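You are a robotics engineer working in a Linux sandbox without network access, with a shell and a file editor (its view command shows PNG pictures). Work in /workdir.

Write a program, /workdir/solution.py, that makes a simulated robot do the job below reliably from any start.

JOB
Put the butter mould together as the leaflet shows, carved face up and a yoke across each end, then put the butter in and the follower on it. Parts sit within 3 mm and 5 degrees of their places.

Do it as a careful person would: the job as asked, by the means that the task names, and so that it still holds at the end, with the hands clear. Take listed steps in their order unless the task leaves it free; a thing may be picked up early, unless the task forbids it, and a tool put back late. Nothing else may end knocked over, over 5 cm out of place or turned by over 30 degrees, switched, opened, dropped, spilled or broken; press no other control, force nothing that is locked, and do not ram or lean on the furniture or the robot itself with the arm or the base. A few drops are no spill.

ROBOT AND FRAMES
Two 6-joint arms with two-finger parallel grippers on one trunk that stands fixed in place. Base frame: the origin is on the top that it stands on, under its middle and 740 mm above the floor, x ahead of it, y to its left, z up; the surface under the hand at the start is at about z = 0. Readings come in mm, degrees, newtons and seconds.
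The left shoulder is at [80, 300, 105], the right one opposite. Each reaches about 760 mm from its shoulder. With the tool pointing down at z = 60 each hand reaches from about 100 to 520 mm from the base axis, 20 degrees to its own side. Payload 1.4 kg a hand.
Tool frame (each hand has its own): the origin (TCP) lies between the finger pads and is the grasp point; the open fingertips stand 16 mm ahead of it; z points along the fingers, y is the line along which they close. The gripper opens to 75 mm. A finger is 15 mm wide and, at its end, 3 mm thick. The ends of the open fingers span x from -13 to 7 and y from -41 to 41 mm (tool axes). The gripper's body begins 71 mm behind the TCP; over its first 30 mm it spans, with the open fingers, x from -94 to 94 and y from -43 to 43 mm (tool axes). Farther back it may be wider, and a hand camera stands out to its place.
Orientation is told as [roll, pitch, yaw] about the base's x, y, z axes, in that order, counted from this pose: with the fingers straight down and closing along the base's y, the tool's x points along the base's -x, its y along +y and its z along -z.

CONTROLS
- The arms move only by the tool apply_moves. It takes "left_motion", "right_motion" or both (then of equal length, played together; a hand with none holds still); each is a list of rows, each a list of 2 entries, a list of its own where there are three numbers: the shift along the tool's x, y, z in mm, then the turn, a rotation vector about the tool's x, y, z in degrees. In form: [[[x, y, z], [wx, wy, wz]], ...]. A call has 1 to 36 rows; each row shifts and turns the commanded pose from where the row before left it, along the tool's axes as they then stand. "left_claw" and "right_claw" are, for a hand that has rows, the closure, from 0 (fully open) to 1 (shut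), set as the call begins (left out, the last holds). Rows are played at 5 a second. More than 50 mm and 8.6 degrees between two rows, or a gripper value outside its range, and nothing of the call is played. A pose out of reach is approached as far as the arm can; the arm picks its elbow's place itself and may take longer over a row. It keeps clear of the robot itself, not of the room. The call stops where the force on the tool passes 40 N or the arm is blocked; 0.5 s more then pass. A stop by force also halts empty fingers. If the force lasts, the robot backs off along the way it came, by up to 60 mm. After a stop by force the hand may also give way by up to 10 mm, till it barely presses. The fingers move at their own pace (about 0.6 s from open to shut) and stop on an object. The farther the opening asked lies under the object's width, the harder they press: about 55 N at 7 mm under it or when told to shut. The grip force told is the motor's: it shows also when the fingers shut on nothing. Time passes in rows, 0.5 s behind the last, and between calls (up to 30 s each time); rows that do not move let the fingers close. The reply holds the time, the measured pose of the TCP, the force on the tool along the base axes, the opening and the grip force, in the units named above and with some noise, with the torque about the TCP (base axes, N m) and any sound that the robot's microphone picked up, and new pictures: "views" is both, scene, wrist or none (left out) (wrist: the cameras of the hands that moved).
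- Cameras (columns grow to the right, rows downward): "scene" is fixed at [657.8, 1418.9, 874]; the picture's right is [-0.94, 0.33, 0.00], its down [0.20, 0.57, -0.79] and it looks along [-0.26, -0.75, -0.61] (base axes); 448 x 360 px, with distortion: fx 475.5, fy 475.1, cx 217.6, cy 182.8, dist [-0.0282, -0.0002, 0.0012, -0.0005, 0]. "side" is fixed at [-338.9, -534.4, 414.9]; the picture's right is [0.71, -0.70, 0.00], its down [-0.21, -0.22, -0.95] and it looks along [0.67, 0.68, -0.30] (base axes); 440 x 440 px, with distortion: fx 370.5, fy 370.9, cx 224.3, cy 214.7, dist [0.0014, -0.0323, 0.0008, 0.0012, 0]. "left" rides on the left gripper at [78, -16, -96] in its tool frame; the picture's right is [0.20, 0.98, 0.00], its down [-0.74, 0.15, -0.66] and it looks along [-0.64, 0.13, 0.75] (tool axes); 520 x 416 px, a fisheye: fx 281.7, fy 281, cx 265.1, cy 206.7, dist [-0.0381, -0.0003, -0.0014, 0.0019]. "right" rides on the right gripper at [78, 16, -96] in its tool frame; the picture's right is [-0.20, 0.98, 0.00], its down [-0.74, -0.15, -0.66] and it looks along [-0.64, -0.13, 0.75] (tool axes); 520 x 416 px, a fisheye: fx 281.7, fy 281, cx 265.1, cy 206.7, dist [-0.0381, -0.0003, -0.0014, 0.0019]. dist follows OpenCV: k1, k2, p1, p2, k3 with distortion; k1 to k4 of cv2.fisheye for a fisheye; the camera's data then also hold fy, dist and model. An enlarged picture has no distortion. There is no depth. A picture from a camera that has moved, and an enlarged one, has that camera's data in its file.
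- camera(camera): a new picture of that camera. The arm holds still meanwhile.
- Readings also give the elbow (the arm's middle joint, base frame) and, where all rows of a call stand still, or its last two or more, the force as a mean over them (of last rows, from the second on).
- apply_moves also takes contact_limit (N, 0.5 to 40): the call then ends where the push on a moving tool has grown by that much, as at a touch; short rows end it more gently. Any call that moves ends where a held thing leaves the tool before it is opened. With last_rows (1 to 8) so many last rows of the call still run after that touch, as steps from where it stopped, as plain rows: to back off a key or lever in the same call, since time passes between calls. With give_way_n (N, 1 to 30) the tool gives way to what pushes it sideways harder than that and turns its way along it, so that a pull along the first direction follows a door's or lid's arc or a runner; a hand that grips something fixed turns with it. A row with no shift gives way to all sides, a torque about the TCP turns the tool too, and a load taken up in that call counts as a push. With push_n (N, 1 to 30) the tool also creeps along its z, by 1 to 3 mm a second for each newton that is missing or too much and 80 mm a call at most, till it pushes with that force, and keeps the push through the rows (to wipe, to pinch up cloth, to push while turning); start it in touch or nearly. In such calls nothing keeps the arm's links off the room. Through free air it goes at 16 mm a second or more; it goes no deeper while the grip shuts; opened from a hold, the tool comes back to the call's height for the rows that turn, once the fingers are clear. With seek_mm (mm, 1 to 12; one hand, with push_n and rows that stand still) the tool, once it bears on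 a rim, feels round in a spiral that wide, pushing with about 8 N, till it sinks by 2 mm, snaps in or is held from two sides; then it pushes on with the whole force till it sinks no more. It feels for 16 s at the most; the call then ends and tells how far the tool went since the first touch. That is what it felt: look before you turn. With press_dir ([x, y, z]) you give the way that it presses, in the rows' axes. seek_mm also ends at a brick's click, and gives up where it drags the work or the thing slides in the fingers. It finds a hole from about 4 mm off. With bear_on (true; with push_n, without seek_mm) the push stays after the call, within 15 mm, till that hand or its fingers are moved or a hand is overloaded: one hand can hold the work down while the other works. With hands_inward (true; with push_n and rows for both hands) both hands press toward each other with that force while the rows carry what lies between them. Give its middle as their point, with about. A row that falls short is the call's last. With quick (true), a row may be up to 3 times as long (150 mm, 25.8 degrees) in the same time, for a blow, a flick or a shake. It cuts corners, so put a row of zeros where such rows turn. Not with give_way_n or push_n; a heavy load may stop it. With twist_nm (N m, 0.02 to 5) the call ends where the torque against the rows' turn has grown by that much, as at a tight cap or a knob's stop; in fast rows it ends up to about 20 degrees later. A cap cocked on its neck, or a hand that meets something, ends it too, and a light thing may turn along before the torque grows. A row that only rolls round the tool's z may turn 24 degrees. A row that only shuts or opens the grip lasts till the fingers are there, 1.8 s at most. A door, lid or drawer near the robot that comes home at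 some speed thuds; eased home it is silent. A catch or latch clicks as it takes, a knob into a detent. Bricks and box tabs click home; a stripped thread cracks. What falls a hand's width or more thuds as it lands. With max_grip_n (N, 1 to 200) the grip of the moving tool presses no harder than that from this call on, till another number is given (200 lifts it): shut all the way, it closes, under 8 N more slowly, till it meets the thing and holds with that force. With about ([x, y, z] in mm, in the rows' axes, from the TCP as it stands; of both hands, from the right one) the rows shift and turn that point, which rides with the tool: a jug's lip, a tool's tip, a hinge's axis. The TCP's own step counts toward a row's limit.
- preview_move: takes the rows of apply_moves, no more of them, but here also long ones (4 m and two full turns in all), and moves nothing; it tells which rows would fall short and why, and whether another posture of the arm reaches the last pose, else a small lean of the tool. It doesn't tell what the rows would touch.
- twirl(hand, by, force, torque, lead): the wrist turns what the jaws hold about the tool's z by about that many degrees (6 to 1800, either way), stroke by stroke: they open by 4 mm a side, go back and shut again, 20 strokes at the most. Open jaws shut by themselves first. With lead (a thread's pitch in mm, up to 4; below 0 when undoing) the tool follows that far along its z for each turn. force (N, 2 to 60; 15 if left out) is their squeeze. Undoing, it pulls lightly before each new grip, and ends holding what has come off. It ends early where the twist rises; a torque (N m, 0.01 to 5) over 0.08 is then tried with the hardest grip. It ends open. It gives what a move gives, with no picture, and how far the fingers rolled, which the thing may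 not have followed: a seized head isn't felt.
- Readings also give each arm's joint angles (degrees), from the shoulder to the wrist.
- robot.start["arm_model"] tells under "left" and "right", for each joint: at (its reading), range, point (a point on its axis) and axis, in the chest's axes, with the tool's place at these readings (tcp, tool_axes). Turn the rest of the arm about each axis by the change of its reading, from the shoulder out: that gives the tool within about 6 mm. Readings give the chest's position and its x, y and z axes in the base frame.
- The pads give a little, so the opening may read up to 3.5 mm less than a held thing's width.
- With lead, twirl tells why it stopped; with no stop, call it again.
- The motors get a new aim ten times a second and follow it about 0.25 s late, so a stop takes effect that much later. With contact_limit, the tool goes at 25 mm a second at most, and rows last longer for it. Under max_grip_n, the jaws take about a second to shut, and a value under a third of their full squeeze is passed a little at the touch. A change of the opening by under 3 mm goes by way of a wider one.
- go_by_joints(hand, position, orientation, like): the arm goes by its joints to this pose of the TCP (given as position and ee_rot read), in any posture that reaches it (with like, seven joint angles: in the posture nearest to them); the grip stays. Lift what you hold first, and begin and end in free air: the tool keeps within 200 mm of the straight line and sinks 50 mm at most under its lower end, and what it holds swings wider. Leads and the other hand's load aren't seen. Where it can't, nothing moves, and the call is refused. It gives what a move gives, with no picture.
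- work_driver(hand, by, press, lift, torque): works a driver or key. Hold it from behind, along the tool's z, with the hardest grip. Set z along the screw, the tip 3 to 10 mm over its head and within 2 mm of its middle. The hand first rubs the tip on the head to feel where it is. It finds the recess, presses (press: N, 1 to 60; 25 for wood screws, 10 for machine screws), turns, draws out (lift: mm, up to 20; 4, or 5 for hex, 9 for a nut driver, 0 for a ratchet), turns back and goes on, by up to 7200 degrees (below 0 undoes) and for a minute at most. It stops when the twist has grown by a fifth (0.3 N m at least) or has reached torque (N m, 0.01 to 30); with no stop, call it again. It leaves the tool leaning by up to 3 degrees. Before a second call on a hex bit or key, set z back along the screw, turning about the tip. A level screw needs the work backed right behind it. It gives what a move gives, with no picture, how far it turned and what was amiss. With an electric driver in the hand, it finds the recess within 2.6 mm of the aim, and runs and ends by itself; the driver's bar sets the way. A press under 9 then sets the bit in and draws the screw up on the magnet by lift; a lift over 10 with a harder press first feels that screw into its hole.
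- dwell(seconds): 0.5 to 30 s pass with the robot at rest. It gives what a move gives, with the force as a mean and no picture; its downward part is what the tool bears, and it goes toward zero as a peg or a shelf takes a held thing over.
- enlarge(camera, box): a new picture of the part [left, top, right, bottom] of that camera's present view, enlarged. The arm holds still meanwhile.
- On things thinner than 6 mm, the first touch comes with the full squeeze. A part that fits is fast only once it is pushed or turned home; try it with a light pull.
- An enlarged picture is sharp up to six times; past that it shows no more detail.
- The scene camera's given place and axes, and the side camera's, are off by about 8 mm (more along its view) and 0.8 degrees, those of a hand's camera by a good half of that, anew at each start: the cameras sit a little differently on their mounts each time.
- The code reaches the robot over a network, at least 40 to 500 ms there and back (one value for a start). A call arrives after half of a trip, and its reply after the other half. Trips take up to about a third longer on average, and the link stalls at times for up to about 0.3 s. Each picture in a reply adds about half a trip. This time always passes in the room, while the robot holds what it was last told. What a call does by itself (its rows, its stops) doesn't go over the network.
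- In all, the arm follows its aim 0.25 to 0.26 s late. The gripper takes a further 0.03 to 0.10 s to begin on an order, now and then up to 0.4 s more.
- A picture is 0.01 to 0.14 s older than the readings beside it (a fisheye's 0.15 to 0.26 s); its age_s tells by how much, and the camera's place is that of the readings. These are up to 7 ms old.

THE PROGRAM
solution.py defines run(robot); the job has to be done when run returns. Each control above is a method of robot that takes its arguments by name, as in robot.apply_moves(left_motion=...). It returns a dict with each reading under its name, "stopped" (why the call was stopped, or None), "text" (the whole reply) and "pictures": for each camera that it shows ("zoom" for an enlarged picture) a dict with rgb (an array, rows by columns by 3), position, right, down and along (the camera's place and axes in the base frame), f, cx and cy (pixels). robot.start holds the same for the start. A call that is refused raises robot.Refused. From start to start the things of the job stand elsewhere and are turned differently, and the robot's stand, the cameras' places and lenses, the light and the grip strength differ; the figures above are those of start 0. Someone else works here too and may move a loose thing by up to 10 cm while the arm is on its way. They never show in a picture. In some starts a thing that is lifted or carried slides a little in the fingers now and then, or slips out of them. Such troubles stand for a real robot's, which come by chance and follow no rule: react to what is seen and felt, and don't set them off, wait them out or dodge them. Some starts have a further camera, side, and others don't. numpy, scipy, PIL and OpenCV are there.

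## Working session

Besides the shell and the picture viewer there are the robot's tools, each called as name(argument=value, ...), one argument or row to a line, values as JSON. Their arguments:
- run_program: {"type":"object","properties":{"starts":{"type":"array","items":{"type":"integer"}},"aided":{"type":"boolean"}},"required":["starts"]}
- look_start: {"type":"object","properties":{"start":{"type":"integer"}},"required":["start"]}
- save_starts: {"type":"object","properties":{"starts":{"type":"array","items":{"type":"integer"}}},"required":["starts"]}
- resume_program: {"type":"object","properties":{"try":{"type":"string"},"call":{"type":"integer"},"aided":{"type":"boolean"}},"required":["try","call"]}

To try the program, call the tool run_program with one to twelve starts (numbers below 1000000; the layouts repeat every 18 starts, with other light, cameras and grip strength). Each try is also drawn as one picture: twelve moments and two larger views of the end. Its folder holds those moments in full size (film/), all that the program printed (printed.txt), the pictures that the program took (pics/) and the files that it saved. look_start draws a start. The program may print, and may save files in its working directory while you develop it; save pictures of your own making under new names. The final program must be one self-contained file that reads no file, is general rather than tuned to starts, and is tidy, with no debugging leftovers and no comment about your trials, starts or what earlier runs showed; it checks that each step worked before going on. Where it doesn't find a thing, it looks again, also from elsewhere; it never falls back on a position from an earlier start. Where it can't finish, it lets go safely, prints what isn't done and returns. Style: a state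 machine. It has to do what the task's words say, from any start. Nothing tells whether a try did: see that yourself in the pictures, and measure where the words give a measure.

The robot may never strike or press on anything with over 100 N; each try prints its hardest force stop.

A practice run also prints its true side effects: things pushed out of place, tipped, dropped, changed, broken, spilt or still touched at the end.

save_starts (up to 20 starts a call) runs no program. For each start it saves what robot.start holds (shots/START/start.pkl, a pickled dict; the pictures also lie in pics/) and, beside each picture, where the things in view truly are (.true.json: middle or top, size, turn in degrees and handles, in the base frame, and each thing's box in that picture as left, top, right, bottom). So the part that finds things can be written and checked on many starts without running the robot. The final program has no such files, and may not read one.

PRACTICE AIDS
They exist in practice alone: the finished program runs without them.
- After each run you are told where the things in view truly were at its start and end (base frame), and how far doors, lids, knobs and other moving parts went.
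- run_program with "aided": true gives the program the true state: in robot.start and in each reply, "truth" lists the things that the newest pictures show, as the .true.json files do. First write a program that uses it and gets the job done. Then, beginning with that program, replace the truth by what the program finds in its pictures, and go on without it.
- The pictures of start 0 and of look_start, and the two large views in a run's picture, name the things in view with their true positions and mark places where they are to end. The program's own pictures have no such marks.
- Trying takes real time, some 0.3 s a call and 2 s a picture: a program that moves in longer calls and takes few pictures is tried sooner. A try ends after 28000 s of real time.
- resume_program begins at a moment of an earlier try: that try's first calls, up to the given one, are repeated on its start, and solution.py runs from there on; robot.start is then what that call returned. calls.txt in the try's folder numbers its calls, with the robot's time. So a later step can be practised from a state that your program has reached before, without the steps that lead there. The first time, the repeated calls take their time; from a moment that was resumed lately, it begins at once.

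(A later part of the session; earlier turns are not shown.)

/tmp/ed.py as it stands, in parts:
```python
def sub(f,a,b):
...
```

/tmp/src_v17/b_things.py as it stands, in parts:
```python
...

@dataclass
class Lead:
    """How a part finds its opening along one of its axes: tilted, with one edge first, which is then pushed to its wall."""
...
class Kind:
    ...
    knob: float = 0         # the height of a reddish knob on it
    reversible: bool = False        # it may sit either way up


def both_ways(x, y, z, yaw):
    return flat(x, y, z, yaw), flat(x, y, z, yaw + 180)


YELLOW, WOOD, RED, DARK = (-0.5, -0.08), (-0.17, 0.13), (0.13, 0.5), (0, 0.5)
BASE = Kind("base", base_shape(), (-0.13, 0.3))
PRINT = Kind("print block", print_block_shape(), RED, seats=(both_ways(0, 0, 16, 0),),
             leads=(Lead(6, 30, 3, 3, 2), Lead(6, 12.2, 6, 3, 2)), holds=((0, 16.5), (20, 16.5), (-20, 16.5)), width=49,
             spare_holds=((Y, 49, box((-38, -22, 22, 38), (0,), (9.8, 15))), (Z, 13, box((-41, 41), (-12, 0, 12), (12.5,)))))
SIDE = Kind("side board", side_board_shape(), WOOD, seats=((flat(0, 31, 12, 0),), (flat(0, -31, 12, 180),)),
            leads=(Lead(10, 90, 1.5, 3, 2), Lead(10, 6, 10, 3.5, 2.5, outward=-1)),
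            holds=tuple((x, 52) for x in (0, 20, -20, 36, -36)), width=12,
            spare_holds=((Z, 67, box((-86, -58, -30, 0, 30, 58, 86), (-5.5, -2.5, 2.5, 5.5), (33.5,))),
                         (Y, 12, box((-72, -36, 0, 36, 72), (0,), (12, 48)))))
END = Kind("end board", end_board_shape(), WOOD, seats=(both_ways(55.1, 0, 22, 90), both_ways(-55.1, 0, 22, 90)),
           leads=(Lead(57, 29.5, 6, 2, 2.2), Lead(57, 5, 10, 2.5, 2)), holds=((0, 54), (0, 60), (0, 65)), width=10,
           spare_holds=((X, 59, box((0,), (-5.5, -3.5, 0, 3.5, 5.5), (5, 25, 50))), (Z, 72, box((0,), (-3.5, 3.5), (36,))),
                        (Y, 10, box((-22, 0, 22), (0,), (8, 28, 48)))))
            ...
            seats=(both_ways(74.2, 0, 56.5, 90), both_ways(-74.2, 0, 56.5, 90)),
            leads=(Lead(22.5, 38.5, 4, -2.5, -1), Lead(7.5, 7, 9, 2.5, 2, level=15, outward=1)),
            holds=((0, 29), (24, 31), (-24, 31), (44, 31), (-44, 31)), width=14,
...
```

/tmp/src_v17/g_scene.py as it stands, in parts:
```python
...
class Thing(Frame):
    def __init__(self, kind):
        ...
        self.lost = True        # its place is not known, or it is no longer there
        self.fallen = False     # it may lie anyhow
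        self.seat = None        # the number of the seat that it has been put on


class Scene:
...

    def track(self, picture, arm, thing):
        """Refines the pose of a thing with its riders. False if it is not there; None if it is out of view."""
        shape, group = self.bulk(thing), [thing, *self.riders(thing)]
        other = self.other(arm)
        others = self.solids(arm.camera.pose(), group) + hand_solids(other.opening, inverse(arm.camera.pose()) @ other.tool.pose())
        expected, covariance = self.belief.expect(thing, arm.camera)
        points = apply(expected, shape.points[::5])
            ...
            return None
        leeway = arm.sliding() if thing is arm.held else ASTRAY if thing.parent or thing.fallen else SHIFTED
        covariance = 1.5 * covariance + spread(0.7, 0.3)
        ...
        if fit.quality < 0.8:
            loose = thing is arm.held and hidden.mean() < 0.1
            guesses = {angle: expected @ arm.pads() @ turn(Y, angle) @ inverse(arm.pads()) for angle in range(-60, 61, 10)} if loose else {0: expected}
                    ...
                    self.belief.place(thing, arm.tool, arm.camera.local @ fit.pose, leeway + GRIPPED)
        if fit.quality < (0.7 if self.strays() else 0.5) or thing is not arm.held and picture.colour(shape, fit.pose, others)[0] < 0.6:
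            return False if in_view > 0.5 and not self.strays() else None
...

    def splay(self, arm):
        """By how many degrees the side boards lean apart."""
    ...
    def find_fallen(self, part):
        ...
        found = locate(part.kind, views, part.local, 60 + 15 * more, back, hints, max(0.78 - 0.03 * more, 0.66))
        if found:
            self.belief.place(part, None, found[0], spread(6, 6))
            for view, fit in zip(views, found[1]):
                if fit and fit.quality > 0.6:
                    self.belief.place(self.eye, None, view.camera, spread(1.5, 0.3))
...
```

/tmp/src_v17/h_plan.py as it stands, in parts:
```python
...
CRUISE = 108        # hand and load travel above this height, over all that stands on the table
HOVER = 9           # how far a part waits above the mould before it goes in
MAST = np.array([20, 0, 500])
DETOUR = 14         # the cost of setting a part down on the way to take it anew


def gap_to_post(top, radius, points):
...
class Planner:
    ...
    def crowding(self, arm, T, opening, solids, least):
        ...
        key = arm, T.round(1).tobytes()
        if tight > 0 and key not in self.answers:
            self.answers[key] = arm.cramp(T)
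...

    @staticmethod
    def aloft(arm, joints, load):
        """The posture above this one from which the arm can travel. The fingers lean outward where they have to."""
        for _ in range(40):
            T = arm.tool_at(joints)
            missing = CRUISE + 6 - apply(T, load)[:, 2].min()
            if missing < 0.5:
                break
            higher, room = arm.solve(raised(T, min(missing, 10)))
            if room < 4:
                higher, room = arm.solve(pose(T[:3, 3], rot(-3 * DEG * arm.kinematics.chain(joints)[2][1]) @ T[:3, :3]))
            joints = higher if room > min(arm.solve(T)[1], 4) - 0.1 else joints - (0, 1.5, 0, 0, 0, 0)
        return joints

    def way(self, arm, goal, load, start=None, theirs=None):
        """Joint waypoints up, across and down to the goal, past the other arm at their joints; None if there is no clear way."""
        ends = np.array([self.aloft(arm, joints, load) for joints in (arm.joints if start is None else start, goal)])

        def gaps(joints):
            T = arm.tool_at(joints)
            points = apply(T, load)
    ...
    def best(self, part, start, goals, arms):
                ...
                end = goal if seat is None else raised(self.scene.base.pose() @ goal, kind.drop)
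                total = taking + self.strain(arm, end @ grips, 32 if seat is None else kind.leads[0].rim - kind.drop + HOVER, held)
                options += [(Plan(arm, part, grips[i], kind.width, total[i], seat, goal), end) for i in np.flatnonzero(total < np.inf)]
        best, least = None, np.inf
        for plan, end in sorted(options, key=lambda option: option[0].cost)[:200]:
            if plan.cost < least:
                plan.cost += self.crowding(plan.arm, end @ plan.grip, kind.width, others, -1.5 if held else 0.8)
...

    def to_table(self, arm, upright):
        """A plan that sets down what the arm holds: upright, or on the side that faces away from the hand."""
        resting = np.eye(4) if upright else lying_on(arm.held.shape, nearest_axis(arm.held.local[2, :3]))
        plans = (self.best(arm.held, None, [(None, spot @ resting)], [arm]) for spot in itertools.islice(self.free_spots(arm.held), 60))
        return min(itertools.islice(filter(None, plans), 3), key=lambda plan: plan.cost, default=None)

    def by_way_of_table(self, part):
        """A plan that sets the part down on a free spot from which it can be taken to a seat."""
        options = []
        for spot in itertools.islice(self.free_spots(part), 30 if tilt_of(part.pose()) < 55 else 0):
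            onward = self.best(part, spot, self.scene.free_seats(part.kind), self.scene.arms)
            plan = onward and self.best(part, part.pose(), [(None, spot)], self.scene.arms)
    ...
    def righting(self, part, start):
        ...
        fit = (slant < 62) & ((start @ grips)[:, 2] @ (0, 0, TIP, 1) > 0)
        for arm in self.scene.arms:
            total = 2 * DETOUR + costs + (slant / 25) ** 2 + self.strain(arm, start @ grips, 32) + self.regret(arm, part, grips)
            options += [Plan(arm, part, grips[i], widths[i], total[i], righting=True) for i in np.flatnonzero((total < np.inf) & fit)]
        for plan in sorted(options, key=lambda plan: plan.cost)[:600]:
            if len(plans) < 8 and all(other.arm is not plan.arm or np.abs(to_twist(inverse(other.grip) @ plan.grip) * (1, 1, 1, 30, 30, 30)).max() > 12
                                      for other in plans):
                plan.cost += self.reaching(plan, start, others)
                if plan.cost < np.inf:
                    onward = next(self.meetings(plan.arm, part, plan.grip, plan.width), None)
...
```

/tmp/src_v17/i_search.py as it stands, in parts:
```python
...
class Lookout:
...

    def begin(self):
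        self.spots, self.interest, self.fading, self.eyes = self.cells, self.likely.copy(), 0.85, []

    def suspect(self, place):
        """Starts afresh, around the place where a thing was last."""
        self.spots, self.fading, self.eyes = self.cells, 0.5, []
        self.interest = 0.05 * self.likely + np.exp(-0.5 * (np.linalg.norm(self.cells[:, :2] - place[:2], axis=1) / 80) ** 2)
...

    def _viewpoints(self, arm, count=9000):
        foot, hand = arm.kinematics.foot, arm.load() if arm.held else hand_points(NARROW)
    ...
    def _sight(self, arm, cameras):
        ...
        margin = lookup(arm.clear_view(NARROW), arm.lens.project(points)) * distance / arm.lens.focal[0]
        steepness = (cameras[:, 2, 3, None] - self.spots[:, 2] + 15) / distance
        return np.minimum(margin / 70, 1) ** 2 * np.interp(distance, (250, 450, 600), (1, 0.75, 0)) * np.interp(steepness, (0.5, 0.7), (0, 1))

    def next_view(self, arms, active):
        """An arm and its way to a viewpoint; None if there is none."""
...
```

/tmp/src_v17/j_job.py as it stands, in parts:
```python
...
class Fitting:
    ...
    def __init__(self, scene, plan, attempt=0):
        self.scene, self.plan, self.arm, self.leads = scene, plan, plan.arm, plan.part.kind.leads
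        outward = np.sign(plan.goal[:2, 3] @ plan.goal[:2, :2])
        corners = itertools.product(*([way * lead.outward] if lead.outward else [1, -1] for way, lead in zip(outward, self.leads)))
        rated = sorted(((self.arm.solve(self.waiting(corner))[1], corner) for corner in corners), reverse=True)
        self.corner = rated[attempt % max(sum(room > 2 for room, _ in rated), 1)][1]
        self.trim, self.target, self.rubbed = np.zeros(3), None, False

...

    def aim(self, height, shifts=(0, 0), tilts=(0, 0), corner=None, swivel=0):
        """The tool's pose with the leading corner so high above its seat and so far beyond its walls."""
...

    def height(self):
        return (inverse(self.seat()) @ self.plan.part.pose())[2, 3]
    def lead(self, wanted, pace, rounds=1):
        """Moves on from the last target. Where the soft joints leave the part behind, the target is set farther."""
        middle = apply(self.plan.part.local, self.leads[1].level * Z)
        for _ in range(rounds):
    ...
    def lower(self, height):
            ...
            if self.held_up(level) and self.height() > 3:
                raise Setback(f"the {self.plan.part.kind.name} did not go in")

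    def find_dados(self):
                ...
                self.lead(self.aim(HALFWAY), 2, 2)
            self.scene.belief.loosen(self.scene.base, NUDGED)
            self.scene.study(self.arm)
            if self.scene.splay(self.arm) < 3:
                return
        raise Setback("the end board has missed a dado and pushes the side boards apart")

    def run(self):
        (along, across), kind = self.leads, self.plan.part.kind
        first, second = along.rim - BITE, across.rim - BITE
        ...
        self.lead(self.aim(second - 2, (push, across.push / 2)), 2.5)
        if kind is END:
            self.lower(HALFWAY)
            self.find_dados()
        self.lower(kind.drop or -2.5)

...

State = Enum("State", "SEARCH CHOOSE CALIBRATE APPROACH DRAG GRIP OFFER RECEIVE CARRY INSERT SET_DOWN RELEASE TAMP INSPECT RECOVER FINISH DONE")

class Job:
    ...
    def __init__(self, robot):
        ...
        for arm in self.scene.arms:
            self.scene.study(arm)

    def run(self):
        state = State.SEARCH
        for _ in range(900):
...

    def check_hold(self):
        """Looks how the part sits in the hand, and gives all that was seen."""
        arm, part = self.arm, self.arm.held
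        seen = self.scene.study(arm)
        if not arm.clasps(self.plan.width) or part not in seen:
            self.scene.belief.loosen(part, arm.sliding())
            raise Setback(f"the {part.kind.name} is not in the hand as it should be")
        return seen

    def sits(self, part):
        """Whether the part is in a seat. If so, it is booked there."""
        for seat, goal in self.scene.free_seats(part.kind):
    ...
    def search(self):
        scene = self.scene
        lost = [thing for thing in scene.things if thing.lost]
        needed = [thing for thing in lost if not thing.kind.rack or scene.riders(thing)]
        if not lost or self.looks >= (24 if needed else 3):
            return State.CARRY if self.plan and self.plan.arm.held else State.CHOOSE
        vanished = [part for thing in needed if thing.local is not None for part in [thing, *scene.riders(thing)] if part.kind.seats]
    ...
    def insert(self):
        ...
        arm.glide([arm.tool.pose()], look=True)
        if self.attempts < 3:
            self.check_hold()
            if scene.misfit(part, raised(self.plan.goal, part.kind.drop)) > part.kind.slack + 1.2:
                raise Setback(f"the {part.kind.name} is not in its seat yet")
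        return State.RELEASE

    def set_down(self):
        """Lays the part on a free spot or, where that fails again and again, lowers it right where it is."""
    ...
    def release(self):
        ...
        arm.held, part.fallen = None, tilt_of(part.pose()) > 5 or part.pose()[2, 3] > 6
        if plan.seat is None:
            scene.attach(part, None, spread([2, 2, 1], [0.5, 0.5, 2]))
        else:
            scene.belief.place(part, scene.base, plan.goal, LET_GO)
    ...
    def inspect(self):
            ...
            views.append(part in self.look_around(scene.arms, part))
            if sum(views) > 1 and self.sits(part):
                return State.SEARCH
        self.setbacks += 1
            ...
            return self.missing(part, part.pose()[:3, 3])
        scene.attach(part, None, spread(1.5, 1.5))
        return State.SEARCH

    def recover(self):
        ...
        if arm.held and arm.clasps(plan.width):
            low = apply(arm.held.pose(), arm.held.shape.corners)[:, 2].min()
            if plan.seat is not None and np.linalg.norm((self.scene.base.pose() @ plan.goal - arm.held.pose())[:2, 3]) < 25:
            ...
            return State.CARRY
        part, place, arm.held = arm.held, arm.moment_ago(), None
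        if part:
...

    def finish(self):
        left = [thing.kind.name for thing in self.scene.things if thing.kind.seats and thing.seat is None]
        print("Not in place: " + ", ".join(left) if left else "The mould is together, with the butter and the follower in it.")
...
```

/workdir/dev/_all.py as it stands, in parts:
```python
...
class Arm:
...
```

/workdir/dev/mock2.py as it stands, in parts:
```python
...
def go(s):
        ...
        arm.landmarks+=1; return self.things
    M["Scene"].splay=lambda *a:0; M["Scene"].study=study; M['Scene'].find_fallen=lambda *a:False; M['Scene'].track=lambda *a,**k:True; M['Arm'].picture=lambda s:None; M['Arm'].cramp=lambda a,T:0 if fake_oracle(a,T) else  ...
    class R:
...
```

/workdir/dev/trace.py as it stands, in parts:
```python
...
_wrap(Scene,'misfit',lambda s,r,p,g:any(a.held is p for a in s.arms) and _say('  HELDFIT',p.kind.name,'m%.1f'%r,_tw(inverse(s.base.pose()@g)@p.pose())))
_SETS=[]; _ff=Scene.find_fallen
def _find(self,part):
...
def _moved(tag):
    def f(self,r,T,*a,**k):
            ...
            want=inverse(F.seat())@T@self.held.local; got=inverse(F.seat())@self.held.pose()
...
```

View /tmp/show.png

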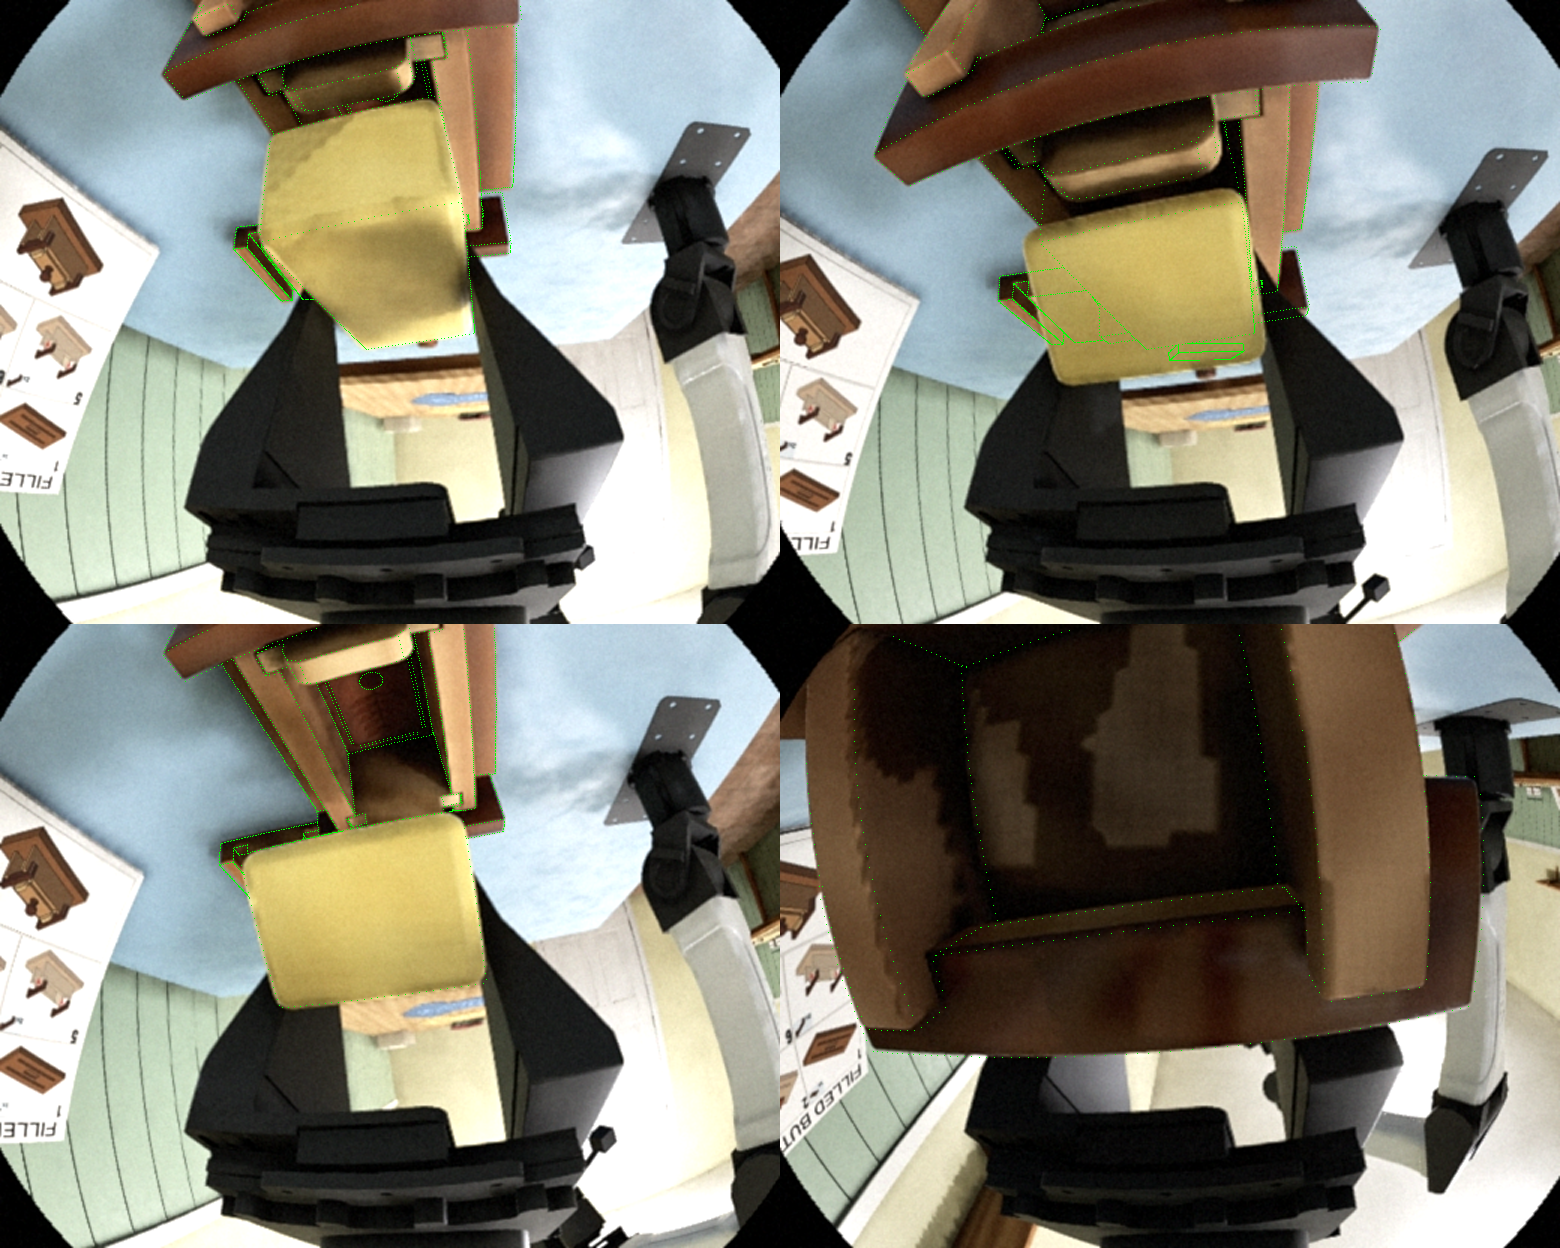

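```bash
cd /workdir; cat > /tmp/e4.py <<'EOF'
exec(open('/tmp/ed.py').read())
# ---- things: the way in belongs to the kind
sub('src/b_things.py','''    reversible: bool = False        # it may sit either way up
''','''    reversible: bool = False        # it may sit either way up

    def corners(self, goal):
        """The corners that may go first into this seat, as signs along the part's length and across it."""
        outward = np.sign(goal[:2, 3] @ goal[:2, :2])
        return list(itertools.product(*([way * lead.outward] if lead.outward else [1, -1] for way, lead in zip(outward, self.leads))))

    def entry(self, corner, height, shifts, tilts, swivel=0):
        """The part in its seat's axes, tilted about the leading corner, which is so high and so far beyond its walls."""
        part = flat(*np.multiply(corner, shifts), height, swivel)
        for axis, way, lead, tilt in zip((X, Y), corner, self.leads, tilts):
            edge = pose(way * lead.half * axis + lead.level * Z)
            part = part @ edge @ turn(np.cross(Z, axis), way * tilt) @ inverse(edge)
        return part

    def waiting(self, corner, slant=1):
        """The part just above its seat, with this share of its tilts."""
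        along, across = self.leads
        return self.entry(corner, along.rim + HOVER, (-along.back, -across.back), (slant * along.tilt, slant * across.tilt))
''')
sub('src/b_things.py','''@dataclass
class Lead:''','''HOVER = 9       # how far a part waits above the mould before it goes in


@dataclass
class Lead:''')
sub('src/b_things.py','Lead(22.5, 38.5, 4, -2.5, -1)','Lead(22.5, 38.5, 4, -2.5, -2)')
sub('src/h_plan.py','HOVER = 9           # how far a part waits above the mould before it goes in\n','')
# ---- planner
sub('src/h_plan.py','        if tight > 0 and key not in self.answers:','        if tight > -35 and key not in self.answers:')
between('src/h_plan.py','    @staticmethod\n    def aloft(','    def way(self','''    @staticmethod
    def ascent(arm, joints, load):
        """Postures from this one straight up to where the arm can travel. The fingers lean outward where they have to."""
        postures = [joints]
        for _ in range(40):
            T = arm.tool_at(joints)
            missing = CRUISE + 6 - apply(T, load)[:, 2].min()
            if missing < 0.5:
                break
            higher, room = arm.solve(raised(T, min(missing, 10)))
            if room < 4:
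                higher, room = arm.solve(pose(T[:3, 3], rot(-3 * DEG * arm.kinematics.chain(joints)[2][1]) @ T[:3, :3]))
            joints = higher if room > min(arm.solve(T)[1], 4) - 0.1 else joints - (0, 1.5, 0, 0, 0, 0)
            postures.append(joints)
        return postures

    def aloft(self, arm, joints, load):
        return self.ascent(arm, joints, load)[-1]

''')
sub('src/h_plan.py','''kind.leads[0].rim - kind.drop + HOVER, held)
''','''kind.leads[0].rim - kind.drop + HOVER, held)
                if seat is not None:
                    entries = [self.scene.base.pose() @ goal @ kind.waiting(corner) for corner in kind.corners(goal)]
                    total += 5 * np.all([self.strain(arm, entry @ grips, 4) == np.inf for entry in entries], axis=0)
''')
between('src/h_plan.py','    def to_table(','    def by_way_of_table','''    def to_table(self, arm, upright):
        """A plan that sets down what the arm holds: upright or on the side that faces away from the hand, else as it hangs."""
        part, along = arm.held, arm.held.local[2, :3]
        for face in (-Z if upright else nearest_axis(along), along):
            goals = (spot @ lying_on(part.shape, face) for spot in itertools.islice(self.free_spots(part), 60))
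            plans = list(itertools.islice(filter(None, (self.best(part, None, [(None, goal)], [arm]) for goal in goals)), 3))
            if plans:
                return min(plans, key=lambda plan: plan.cost)
        return None

''')
# ---- scene
sub('src/g_scene.py','''        self.fallen = False     # it may lie anyhow
''','''        self.fallen = False     # it may lie anyhow
        self.missed = False     # the last picture should have shown it, and did not
''')
sub('src/g_scene.py','''        leeway = arm.sliding() if thing is arm.held else ASTRAY''','''        holder = next((each for each in self.arms if each.held is thing), None)
        leeway = holder.sliding() if holder else ASTRAY''')
between('src/g_scene.py','            loose = thing is arm.held','        if fit.quality < (0.7 if','''            second = picture.fit(shape, expected, covariance + leeway + spread(2, 0), others)
            if second and second.quality > max(fit.quality + 0.08, 0.6):
                fit = second
''')
sub('src/g_scene.py','''        other = self.other(arm)
        others = self.solids(arm.camera.pose(), group) + hand_solids(other.opening, inverse(arm.camera.pose()) @ other.tool.pose())
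''','''        others = self.obstacles(arm, group)
''')
sub('src/g_scene.py','''    def track(self, picture, arm, thing):''','''    def obstacles(self, arm, without):
        """All that may hide these things from the arm's camera, in its axes."""
        other, camera = self.other(arm), arm.camera.pose()
        return self.solids(camera, without) + hand_solids(other.opening, inverse(camera) @ other.tool.pose())

    def track(self, picture, arm, thing):''')
sub('src/g_scene.py','''    def splay(self, arm):''','''    def examine(self, arm):
        """Finds how far the part in the other hand has swung between the pads. Tells whether it was seen."""
        holder, picture = self.other(arm), arm.picture()
        part, pads = holder.held, holder.pads()
        self.study(arm)
        self.belief.loosen(part, holder.sliding())
        expected, covariance = self.belief.expect(part, arm.camera)
        swings = [pads @ turn(Y, angle) @ inverse(pads) for angle in range(-70, 71, 10)]
        fits = [picture.fit(part.shape, expected @ swing, covariance, self.obstacles(arm, [part])) for swing in swings]
        best = max(filter(None, fits), key=lambda fit: fit.quality, default=None)
        if best is None or best.quality < 0.55:
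            return False
        angle = to_twist(inverse(expected @ pads) @ best.pose @ pads)[4] / DEG
        self.belief.place(part, holder.tool, part.local @ pads @ turn(Y, angle) @ inverse(pads), holder.sliding())
        return self.track(picture, arm, part)

    def splay(self, arm):''')
sub('src/g_scene.py','''            if found:
                seen.append(thing)
            elif found is False and thing in standing:
''','''            thing.missed = found is False
            if found:
                seen.append(thing)
            elif thing.missed and thing in standing:
''')
# ---- lookout
sub('src/i_search.py','''    def begin(self):
        self.spots, self.interest, self.fading, self.eyes = self.cells, self.likely.copy(), 0.85, []
''','''    def _start(self, spots, interest, fading=0.5, facing=Z):
        self.spots, self.interest, self.fading, self.facing, self.eyes = spots, interest, fading, facing, []

    def begin(self):
        self._start(self.cells, self.likely.copy(), 0.85)
''')
between('src/i_search.py','        self.spots, self.fading, self.eyes = self.cells, 0.5, []','    def _viewpoints','''        self._start(self.cells, 0.05 * self.likely + np.exp(-0.5 * (np.linalg.norm(self.cells[:, :2] - place[:2], axis=1) / 80) ** 2))

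    def focus(self, part, facing=Z):
        """Starts afresh, with the corners of a part that is to be seen well from this direction."""
        corners = apply(part.pose(), box(*zip(part.shape.low, part.shape.high)))
        self._start(np.vstack([self.cells, corners]), np.r_[0.001 * self.likely, np.ones(8)], facing=facing)

''')
sub('src/i_search.py','''        steepness = (cameras[:, 2, 3, None] - self.spots[:, 2] + 15) / distance''','''        steepness = (np.abs((cameras[:, None, :3, 3] - self.spots) @ self.facing) + 15) / distance''')
between('src/i_search.py','    def next_view','',"""    def next_view(self, arms, active, theirs=None):
        \"\"\"An arm and its way to a viewpoint, past the other one at their joints; None if there is none.\"\"\"
        options = []
        self.eyes.append(active.camera.pose()[:2, 3])
        for arm in arms:
            joints, cameras = self._viewpoints(arm)
            sight = self._sight(arm, cameras)
            worth = sight @ self.interest / (1 + np.abs(joints - arm.joints).max(1) / 250) * (1 if arm is active else 0.5)
            for eye in self.eyes:
                worth *= np.clip(np.linalg.norm(cameras[:, :2, 3] - eye, axis=1) / 150, 0.2, 1)
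            options += [(worth[i], arm, joints[i], sight[i]) for i in np.argsort(-worth)[:40]]
        for _, arm, joints, sight in sorted(options, key=lambda option: -option[0]):
            clear = theirs is None or self.planner.mutual_gap(arm, joints, arm.load(), theirs) > 35
            way = clear and self.planner.way(arm, joints, arm.load(), theirs=theirs)
            if way:
                self.interest *= 1 - self.fading * sight
                return arm, way
        return None
""")
# ---- job
between('src/j_job.py','        outward = np.sign(plan.goal[:2, 3]','        self.trim, self.target, self.rubbed = np','''        self.kind, grip = plan.part.kind, inverse(plan.part.local)
        for self.slant in (1, 0.6, 0.3):        # less tilt where the wrist cannot give it all
            rated = sorted(((self.arm.solve(raised(self.seat() @ self.kind.waiting(corner, self.slant) @ grip, 4))[1], corner)
                            for corner in self.kind.corners(plan.goal)), reverse=True)
            if rated[0][0] > 1:
                break
        self.corner = rated[attempt % max(sum(room > 2 for room, _ in rated), 1)][1]
''')
between('src/j_job.py','    def aim(self, height','    def height(self)','''    def aim(self, height, shifts=(0, 0), tilts=(0, 0), swivel=0):
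        """The tool's pose with the leading corner so high above its seat and so far beyond its walls."""
        return self.seat() @ self.kind.entry(self.corner, height, shifts, np.multiply(self.slant, tilts), swivel) @ inverse(self.plan.part.local)

    def waiting(self):
        return self.seat() @ self.kind.waiting(self.corner, self.slant) @ inverse(self.plan.part.local)

''')
sub('src/j_job.py','''        self.scene, self.plan, self.arm, self.leads = scene, plan, plan.arm, plan.part.kind.leads
        self.kind, grip = plan.part.kind, inverse(plan.part.local)
''','''        self.scene, self.plan, self.arm, self.kind, grip = scene, plan, plan.arm, plan.part.kind, inverse(plan.part.local)
''')
sub('src/j_job.py','self.leads[1].level * Z','self.kind.leads[1].level * Z')
sub('src/j_job.py','(along, across), kind = self.leads, self.plan.part.kind','along, across = self.kind.leads')
sub('src/j_job.py','        if kind is END:\n            self.lower(HALFWAY)','        if self.kind is END:\n            self.lower(HALFWAY)')
sub('src/j_job.py','self.lower(kind.drop or -2.5)','self.lower(self.kind.drop or -2.5)')
sub('src/j_job.py','the {self.plan.part.kind.name} did not go in','the {self.kind.name} did not go in')
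sub('dev/trace.py','L=F.leads','L=F.kind.leads')
sub('src/j_job.py','''State = Enum("State", "SEARCH CHOOSE CALIBRATE APPROACH DRAG GRIP OFFER RECEIVE CARRY INSERT SET_DOWN RELEASE TAMP INSPECT RECOVER FINISH DONE")''',
'''State = Enum("State", "SEARCH CHOOSE CALIBRATE APPROACH DRAG GRIP OFFER RECEIVE CARRY INSERT SET_DOWN RELEASE TAMP INSPECT "
                      "RECOVER EXAMINE FINISH DONE")''')
between('src/j_job.py','    def check_hold(self):','    def sits(self','''    def check_hold(self):
        """Looks how the part sits in the hand, and gives all that was seen."""
        arm, part, before = self.arm, self.arm.held, self.arm.held.local
        seen = self.scene.study(arm)
        if not arm.clasps(self.plan.width) or part not in seen:
            raise Setback(f"the {part.kind.name} is not in the hand as it should be")
        if self.plan.seat is not None and np.linalg.norm(apply(part.local - before, part.shape.corners), axis=1).max() > 6:
            raise Setback(f"the {part.kind.name} has slid in the hand")
        return seen

''')
between('src/j_job.py','        if self.attempts < 3:\n','        return State.RELEASE\n\n    def set_down','''        scene.study(arm)
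        if self.attempts < 3 and (part.missed or scene.misfit(part, raised(self.plan.goal, part.kind.drop)) > part.kind.slack + 1.2):
            raise Setback(f"the {part.kind.name} is not in its seat yet")
''')
sub('src/j_job.py','''        if plan.seat is None:
            return State.CHOOSE
        self.plan = self.planner.tamping''','''        if plan.seat is None:
            return self.missing(part, part.pose()[:3, 3]) if part.fallen else State.CHOOSE
        self.plan = self.planner.tamping''')
between('src/j_job.py','            low = apply(arm.held.pose()','        part, place, arm.held','''            self.scene.belief.loosen(self.scene.base, NUDGED)
            with suppress(Setback):
                arm.travel(self.planner.ascent(arm, arm.joints, arm.load() + 30 * Z), 10)
            return State.EXAMINE if plan.seat is not None and self.attempts < 5 and self.setbacks < PATIENCE else State.CARRY
''')
sub('src/j_job.py','''    def finish(self):
''','''    def examine(self):
        """A hand's own camera sees a part edge-on, so the other one looks from the side how it now sits between the pads."""
        arm, other, part = self.arm, self.scene.other(self.arm), self.arm.held
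        self.use(arm)
        middle = flat(300, 0.15 * arm.kinematics.foot[1], 100, 0) @ pose(rotation=DOWN)
        self.go(arm, self.planner.aloft(arm, arm.solve(middle)[0], arm.load() + 30 * Z))
        self.lookout.focus(part, arm.tool.pose()[:3, 1])
        for _ in range(2):
            view = self.lookout.next_view([other], other, arm.joints)
            if view:
                other.travel(view[1], opening=NARROW, look=True)
                if self.scene.examine(other):
                    break
        return State.CARRY

    def finish(self):
''')
sub('src/j_job.py','''        for arm in self.scene.arms:
            self.park(arm)
        return State.DONE''','''        for arm in self.scene.arms:
            if arm.held:
                with suppress(Setback):
                    arm.glide([raised(arm.tool.pose(), -lowest(arm.held.shape, arm.held.pose()[None])[0])], 4, contact_limit=15)
                arm.held = None
                arm.grip(min(arm.opening + 14, WIDEST))
            self.park(arm)
        return State.DONE''')
sub('dev/mock2.py','M["Scene"].splay=lambda *a:0;','M["Scene"].splay=lambda *a:0; M["Scene"].examine=lambda *a:True;')
sub('dev/trace.py','_SETS=[];','''_ex=Scene.examine
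def _examine(self,arm):
    H=self.other(arm); b=H.held.local; p=H.pads(); _fits.clear(); r=_ex(self,arm)
    d=arm.camera.pose()[:3,3]-H.tool.pose()[:3,3]
    _say('  EXAMINED',r,'change',_tw(inverse(p)@inverse(b)@H.held.local@p),'dist %.0f facing %.2f'%(np.linalg.norm(d),unit(d)@H.tool.pose()[:3,1]))
    _DUMP.append((_ST['calls'],arm.hand,'',0,[(t.kind.name,inverse(arm.camera.pose())@t.pose()) for t in self.things if self.known(t)])); return r
Scene.examine=_examine
_SETS=[];''')
EOF
python3 /tmp/e4.py; cd dev; timeout 550 python3 mock2.py 3 2>&1 | tail -20 | uniq -c
```

```text
      1 insert: the print block is not in its seat yet
      1   gap -2.4 65 [('base', array([  7., -24.,  16.]))]
      3   gap -2.4 66 [('base', array([  7., -24.,  16.]))]
      6 insert: the side board is not in its seat yet
      6 insert: the end board is not in its seat yet
      1 The mould is together, with the butter and the follower in it.
      1 real 20 s cpu 20 s calls 593 pics 4
      1 3 sim time 1210 pics 108
```

```bash
cd /workdir; cat > /tmp/e5.py <<'EOF'
exec(open('/tmp/ed.py').read())
sub('src/j_job.py','''        if self.plan.seat is not None and np.linalg.norm(apply(part.local - before''','''        if np.linalg.norm(apply(part.local - before''')
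sub('src/j_job.py','''State.EXAMINE if plan.seat is not None and self.attempts < 5''','''State.EXAMINE if self.attempts < 5''')
sub('src/j_job.py','''    def check_hold(self):''','''    def needed(self):
        """The lost things that the job cannot do without."""
        return [thing for thing in self.scene.things if thing.lost and (not thing.kind.rack or self.scene.riders(thing))]

    def resume(self):
        """Goes on, by way of a search if a thing has got lost meanwhile."""
        for thing in self.needed():
            if thing.local is not None:
                return self.missing(thing)
        self.lookout.begin()
        return State.SEARCH

    def check_hold(self):''')
between('src/j_job.py','''        scene = self.scene
        lost = [thing for thing in scene.things if thing.lost]''','''            return State.CARRY if self.plan and''','''        scene, needed = self.scene, self.needed()
        if not any(thing.lost for thing in scene.things) or self.looks >= (24 if needed else 3):
''')
sub('src/j_job.py','''            if sum(views) > 1 and self.sits(part):
                return State.SEARCH''','''            if sum(views) > 1 and self.sits(part):
                return self.resume()''')
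sub('src/j_job.py','''        scene.attach(part, None, spread(1.5, 1.5))
        return State.SEARCH''','''        scene.attach(part, None, spread(1.5, 1.5))
        return self.resume()''')
sub('src/j_job.py','''                if self.scene.examine(other):
                    break
        return State.CARRY''','''                if self.scene.examine(other):
                    break
        self.use(arm)
        return self.resume()''')
EOF
python3 /tmp/e5.py; cd dev; timeout 550 python3 mock2.py 7 2>&1 | tail -20 | uniq -c; cd ..; python3 dev/build.py trace.py+miss.py
```

```text
      5 insert: the side board is not in its seat yet
      6 insert: the end board is not in its seat yet
      4 insert: the yoke is not in its seat yet
      2 insert: the follower is not in its seat yet
      1 The mould is together, with the butter and the follower in it.
      1 real 22 s cpu 22 s calls 651 pics 4
      1 7 sim time 1269 pics 121
2451 lines
```

run_program(
  starts=[312,313,316,318,319,320],
  aided=true,
)

```text
start 312: the program ran to its end; ended at 925 s after 464 calls; force stops 0; side effects: none; picture: runs/023_start312/film.png
truly, at the start (base frame, mm): mould base middle [263.0, 137.0, 11.0], turned 75.0 degrees; carved print block middle [300.0, 341.0, 10.0], turned -122.0 degrees; side board middle [492.0, 395.0, 42.0], turned -102.0 degrees; end board middle [275.0, -93.0, 44.0], turned -99.0 degrees; dark yoke middle [426.0, -67.0, 16.0], turned 90.0 degrees; side board middle [430.0, 408.0, 42.0], turned 78.0 degrees; end board middle [285.0, -33.0, 44.0], turned -99.0 degrees; dark yoke middle [463.0, 151.0, 16.0], turned -159.0 degrees; block of cold butter middle [158.0, -91.0, 18.0], turned -169.0 degrees; follower with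 a knob middle [133.0, 478.0, 21.0], turned -80.0 degrees; side board holder middle [461.0, 401.0, 11.0], turned -102.0 degrees; marble slab middle [315.0, -195.0, 5.0], turned -90.0 degrees; end board holder middle [280.0, -63.0, 11.0], turned -99.0 degrees; leaflet middle [650.0, 106.0, 133.0], turned -91.0 degrees; chives jar middle [733.0, -385.0, 55.0], turned -102.0 degrees; dairy salt jar middle [745.0, -485.0, 55.0], turned -82.0 degrees
truly, at the end (base frame, mm): mould base middle [261.0, 134.0, 11.0], turned 75.0 degrees; carved print block middle [261.0, 134.0, 25.0], turned 74.0 degrees; side board middle [231.0, 143.0, 45.0], turned 75.0 degrees; end board middle [246.0, 81.0, 58.0], turned -105.0 degrees; dark yoke middle [241.0, 63.0, 72.0], turned 75.0 degrees; side board middle [291.0, 126.0, 45.0], turned -105.0 degrees; end board middle [275.0, 187.0, 58.0], turned -105.0 degrees; dark yoke middle [280.0, 206.0, 72.0], turned -105.0 degrees; block of cold butter middle [262.0, 134.0, 52.0], turned -105.0 degrees; follower with a knob middle [260.0, 134.0, 91.0], turned 75.0 degrees; side board holder middle [464.0, 401.0, 11.0], turned -102.0 degrees
insert: the side board did not go in
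insert: the end board did not go in
insert: the end board did not go in
insert: the end board did not go in
carry: the end board has slid in the hand
insert: the end board has missed a dado and pushes the side boards apart
insert: the yoke did not go in
insert: the butter is not in its seat yet
carry: the butter is not in the hand as it should be
carry: the butter is not in the hand as it should be
carry: the butter is not in the hand as it should be
carry: the butter is not in the hand as it should be
The mould is together, with the butter and the follower in it.
real 1591 s cpu 87 s calls 465 pics 102

start 313: the program ran to its end; ended at 1039 s after 516 calls; force stops 0; side effects: none; picture: runs/023_start313/film.png
truly, at the start (base frame, mm): mould base middle [303.0, 178.0, 11.0], turned 164.0 degrees; carved print block middle [266.0, 432.0, 10.0], turned 140.0 degrees; side board middle [482.0, 452.0, 42.0], turned -69.0 degrees; end board middle [378.0, -73.0, 44.0], turned -70.0 degrees; dark yoke middle [462.0, -8.0, 16.0], turned 22.0 degrees; side board middle [422.0, 428.0, 42.0], turned 111.0 degrees; end board middle [357.0, -16.0, 44.0], turned -70.0 degrees; dark yoke middle [459.0, 147.0, 16.0], turned 5.0 degrees; block of cold butter middle [268.0, -186.0, 27.0], turned -66.0 degrees; follower with a knob middle [83.0, 431.0, 21.0], turned -180.0 degrees; side board holder middle [452.0, 440.0, 11.0], turned -69.0 degrees; marble slab middle [214.0, -232.0, 5.0], turned -89.0 degrees; end board holder middle [367.0, -44.0, 11.0], turned -70.0 degrees; leaflet middle [668.0, 106.0, 133.0], turned -100.0 degrees; chives jar middle [733.0, -385.0, 55.0], turned -102.0 degrees; dairy salt jar middle [745.0, -485.0, 55.0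], turned -82.0 degrees
truly, at the end (base frame, mm): mould base middle [306.0, 176.0, 11.0], turned 165.0 degrees; carved print block middle [306.0, 176.0, 25.0], turned 165.0 degrees; side board middle [298.0, 146.0, 45.0], turned 165.0 degrees; end board middle [253.0, 191.0, 58.0], turned -15.0 degrees; dark yoke middle [377.0, 156.0, 72.0], turned 165.0 degrees; side board middle [314.0, 206.0, 45.0], turned -15.0 degrees; end board middle [360.0, 162.0, 58.0], turned 165.0 degrees; dark yoke middle [235.0, 195.0, 72.0], turned -15.0 degrees; block of cold butter middle [308.0, 177.0, 52.0], turned -15.0 degrees; follower with a knob middle [308.0, 176.0, 91.0], turned -15.0 degrees; side board holder middle [453.0, 441.0, 11.0], turned -69.0 degrees; marble slab middle [214.0, -232.0, 5.0], turned -89.0 degrees
insert: the end board is not in its seat yet
insert: the end board has missed a dado and pushes the side boards apart
insert: the end board did not go in
carry: the left arm was stopped: stopped in row 7 (left hand): the held thing left the tool; the commanded pose is now the measured one
insert: the left arm was stopped: left hand out of reach, approached as far as the arm can
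insert: the left arm was stopped: left hand out of reach, approached as far as the arm can
insert: the left arm was stopped: left hand out of reach, approached as far as the arm can
insert: the left arm was stopped: left hand out of reach, approached as far as the arm can
insert: the left arm was stopped: left hand out of reach, approached as far as the arm can
insert: the yoke is not in its seat yet
The mould is together, with the butter and the follower in it.
real 1786 s cpu 120 s calls 517 pics 124

start 316: the program ran to its end; ended at 894 s after 415 calls; force stops 0; side effects: none; picture: runs/023_start316/film.png
truly, at the start (base frame, mm): mould base middle [298.0, 138.0, 11.0], turned -90.0 degrees; carved print block middle [263.0, 332.0, 10.0], turned -9.0 degrees; side board middle [447.0, 356.0, 42.0], turned -96.0 degrees; end board middle [265.0, -87.0, 44.0], turned -84.0 degrees; dark yoke middle [478.0, -125.0, 16.0], turned 48.0 degrees; side board middle [383.0, 363.0, 42.0], turned 84.0 degrees; end board middle [259.0, -27.0, 44.0], turned -84.0 degrees; dark yoke middle [448.0, 5.0, 16.0], turned 95.0 degrees; block of cold butter middle [208.0, -254.0, 18.0], turned 117.0 degrees; follower with a knob middle [328.0, 608.0, 21.0], turned 154.0 degrees; side board holder middle [415.0, 360.0, 11.0], turned -96.0 degrees; marble slab middle [315.0, -195.0, 5.0], turned -90.0 degrees; end board holder middle [262.0, -57.0, 11.0], turned -84.0 degrees; leaflet middle [655.0, 80.0, 133.0], turned -90.0 degrees; chives jar middle [733.0, -385.0, 55.0], turned -102.0 degrees; dairy salt jar middle [745.0, -485.0, 55.0], turned -82.0 degrees
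truly, at the end (base frame, mm): mould base middle [300.0, 139.0, 11.0], turned -88.0 degrees; carved print block middle [301.0, 139.0, 25.0], turned -88.0 degrees; side board middle [332.0, 141.0, 45.0], turned -88.0 degrees; end board middle [298.0, 194.0, 58.0], turned -88.0 degrees; dark yoke middle [304.0, 66.0, 72.0], turned 92.0 degrees; side board middle [270.0, 138.0, 45.0], turned 92.0 degrees; end board middle [303.0, 85.0, 58.0], turned -88.0 degrees; dark yoke middle [298.0, 214.0, 72.0], turned 92.0 degrees; block of cold butter middle [302.0, 141.0, 52.0], turned 92.0 degrees; follower with a knob middle [300.0, 139.0, 91.0], turned 92.0 degrees; side board holder middle [417.0, 359.0, 11.0], turned -96.0 degrees
insert: the left arm was stopped: stopped in row 9 (left hand): the held thing left the tool; the commanded pose is now the measured one
insert: the end board did not go in
carry: the yoke has slid in the hand
insert: the yoke did not go in
insert: the yoke is not in its seat yet
insert: the butter is not in its seat yet
carry: the butter is not in the hand as it should be
carry: the butter is not in the hand as it should be
carry: the butter is not in the hand as it should be
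carry: the butter is not in the hand as it should be
carry: the butter has slid in the hand
The mould is together, with the butter and the follower in it.
real 1446 s cpu 132 s calls 416 pics 108

start 318: the program ran to its end; ended at 1372 s after 600 calls; force stops 0; side effects: none; picture: runs/023_start318/film.png
truly, at the start (base frame, mm): mould base middle [392.0, 58.0, 11.0], turned -4.0 degrees; carved print block middle [274.0, 210.0, 10.0], turned -106.0 degrees; side board middle [467.0, 291.0, 42.0], turned -63.0 degrees; end board middle [209.0, -152.0, 44.0], turned -82.0 degrees; dark yoke middle [412.0, -206.0, 16.0], turned -11.0 degrees; side board middle [410.0, 262.0, 42.0], turned 117.0 degrees; end board middle [200.0, -92.0, 44.0], turned -82.0 degrees; dark yoke middle [453.0, -86.0, 16.0], turned -162.0 degrees; block of cold butter middle [349.0, -211.0, 18.0], turned -97.0 degrees; follower with a knob middle [200.0, 371.0, 21.0], turned -7.0 degrees; side board holder middle [439.0, 276.0, 11.0], turned -63.0 degrees; marble slab middle [315.0, -345.0, 5.0], turned -90.0 degrees; end board holder middle [204.0, -122.0, 11.0], turned -82.0 degrees; leaflet middle [670.0, 29.0, 133.0], turned -87.0 degrees; chives jar middle [733.0, -535.0, 55.0], turned -102.0 degrees
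truly, at the end (base frame, mm): mould base middle [394.0, 58.0, 11.0], turned -3.0 degrees; carved print block middle [394.0, 58.0, 25.0], turned -3.0 degrees; side board middle [395.0, 90.0, 45.0], turned -3.0 degrees; end board middle [338.0, 61.0, 58.0], turned -3.0 degrees; dark yoke middle [467.0, 55.0, 72.0], turned -3.0 degrees; side board middle [391.0, 27.0, 45.0], turned 177.0 degrees; end board middle [448.0, 56.0, 58.0], turned 177.0 degrees; dark yoke middle [319.0, 62.0, 72.0], turned 177.0 degrees; block of cold butter middle [392.0, 58.0, 52.0], turned -2.0 degrees; follower with a knob middle [394.0, 60.0, 91.0], turned -3.0 degrees; marble slab middle [315.0, -345.0, 5.0], turned -90.0 degrees; side board holder middle [440.0, 277.0, 11.0], turned -64.0 degrees
insert: the side board did not go in
insert: the side board did not go in
insert: the side board did not go in
insert: the side board did not go in
insert: the side board did not go in
insert: the side board is not in its seat yet
insert: the end board has missed a dado and pushes the side boards apart
insert: the end board did not go in
carry: the end board has slid in the hand
insert: the yoke has slid in the hand
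insert: the butter is not in its seat yet
insert: the butter is not in its seat yet
carry: the butter is not in the hand as it should be
carry: the butter is not in the hand as it should be
carry: the butter is not in the hand as it should be
carry: the butter is not in the hand as it should be
carry: the left arm was stopped: stopped in row 7 (left hand): the held thing left the tool; the commanded pose is now the measured one
The mould is together, with the butter and the follower in it.
real 2290 s cpu 142 s calls 601 pics 129

start 319: the program ran to its end; ended at 785 s after 409 calls; force stops 0; side effects: none; picture: runs/023_start319/film.png
truly, at the start (base frame, mm): mould base middle [267.0, 140.0, 11.0], turned -163.0 degrees; carved print block middle [70.0, 527.0, 10.0], turned 78.0 degrees; side board middle [473.0, 413.0, 42.0], turned -112.0 degrees; end board middle [246.0, -76.0, 44.0], turned -82.0 degrees; dark yoke middle [499.0, -113.0, 16.0], turned -59.0 degrees; side board middle [414.0, 437.0, 42.0], turned 68.0 degrees; end board middle [238.0, -16.0, 44.0], turned -82.0 degrees; dark yoke middle [489.0, 61.0, 16.0], turned -147.0 degrees; block of cold butter middle [452.0, -219.0, 18.0], turned -70.0 degrees; follower with a knob middle [168.0, 410.0, 21.0], turned -80.0 degrees; marble slab middle [315.0, -195.0, 5.0], turned -90.0 degrees; side board holder middle [444.0, 425.0, 11.0], turned -112.0 degrees; leaflet middle [671.0, 168.0, 133.0], turned -87.0 degrees; end board holder middle [242.0, -46.0, 11.0], turned -82.0 degrees; chives jar middle [733.0, -385.0, 55.0], turned -102.0 degrees; dairy salt jar middle [745.0, -485.0, 55.0], turned -82.0 degrees
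truly, at the end (base frame, mm): mould base middle [263.0, 144.0, 11.0], turned -162.0 degrees; carved print block middle [263.0, 144.0, 25.0], turned 17.0 degrees; side board middle [272.0, 114.0, 45.0], turned -162.0 degrees; end board middle [315.0, 160.0, 58.0], turned -162.0 degrees; dark yoke middle [192.0, 121.0, 72.0], turned 18.0 degrees; side board middle [253.0, 173.0, 45.0], turned 18.0 degrees; end board middle [211.0, 127.0, 58.0], turned -162.0 degrees; dark yoke middle [333.0, 166.0, 72.0], turned -162.0 degrees; block of cold butter middle [262.0, 143.0, 52.0], turned -162.0 degrees; follower with a knob middle [263.0, 145.0, 91.0], turned -162.0 degrees; side board holder middle [444.0, 425.0, 11.0], turned -112.0 degrees
insert: the end board did not go in
insert: the end board did not go in
carry: the end board has slid in the hand
insert: the end board is not in its seat yet
insert: the butter is not in its seat yet
carry: the butter is not in the hand as it should be
carry: the butter is not in the hand as it should be
carry: the butter is not in the hand as it should be
carry: the butter is not in the hand as it should be
The mould is together, with the butter and the follower in it.
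real 1339 s cpu 80 s calls 410 pics 98

start 320: the program ran to its end; ended at 677 s after 333 calls; force stops 0; side effects: none; picture: runs/023_start320/film.png
truly, at the start (base frame, mm): mould base middle [302.0, 39.0, 11.0], turned -89.0 degrees; carved print block middle [216.0, 217.0, 10.0], turned 28.0 degrees; side board middle [384.0, 266.0, 42.0], turned -98.0 degrees; end board middle [300.0, -193.0, 44.0], turned -75.0 degrees; dark yoke middle [395.0, -26.0, 16.0], turned 3.0 degrees; side board middle [321.0, 275.0, 42.0], turned 82.0 degrees; end board middle [284.0, -135.0, 44.0], turned -75.0 degrees; dark yoke middle [453.0, -139.0, 16.0], turned 160.0 degrees; block of cold butter middle [367.0, -374.0, 25.0], turned -96.0 degrees; follower with a knob middle [233.0, 426.0, 21.0], turned -161.0 degrees; side board holder middle [353.0, 271.0, 11.0], turned -98.0 degrees; marble slab middle [304.0, -315.0, 5.0], turned -124.0 degrees; end board holder middle [292.0, -164.0, 11.0], turned -75.0 degrees; leaflet middle [676.0, -24.0, 133.0], turned -81.0 degrees; chives jar middle [733.0, -485.0, 55.0], turned -102.0 degrees
truly, at the end (base frame, mm): mould base middle [301.0, 42.0, 11.0], turned -89.0 degrees; side board middle [269.0, 42.0, 45.0], turned 91.0 degrees; end board middle [301.0, -13.0, 58.0], turned -89.0 degrees; dark yoke middle [300.0, 117.0, 72.0], turned 91.0 degrees; side board middle [332.0, 43.0, 45.0], turned -89.0 degrees; end board middle [300.0, 97.0, 58.0], turned -89.0 degrees; dark yoke middle [301.0, -31.0, 72.0], turned 91.0 degrees; block of cold butter middle [300.0, 41.0, 52.0], turned 91.0 degrees; follower with a knob middle [300.0, 41.0, 91.0], turned 91.0 degrees; marble slab middle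 [304.0, -315.0, 5.0], turned -124.0 degrees; side board holder middle [353.0, 271.0, 11.0], turned -98.0 degrees
insert: the end board did not go in
insert: the butter is not in its seat yet
The mould is together, with the butter and the follower in it.
real 1170 s cpu 69 s calls 334 pics 82
```

```bash
cd /workdir/runs; grep -h "EXAMINED" 023_*/trace.txt | cut -c1-120 | head -0; for r in 023_*; do echo $r; grep -A3 "EXAMINED" $r/trace.txt | grep -v "^--\|== SEARCH\|== CARRY" | cut -c1-130 | grep EXAMINED | sed 's/  */ /g'; done | head -70
```

```text
023_start312
023_start313
023_start316
023_start318
023_start319
023_start320
```

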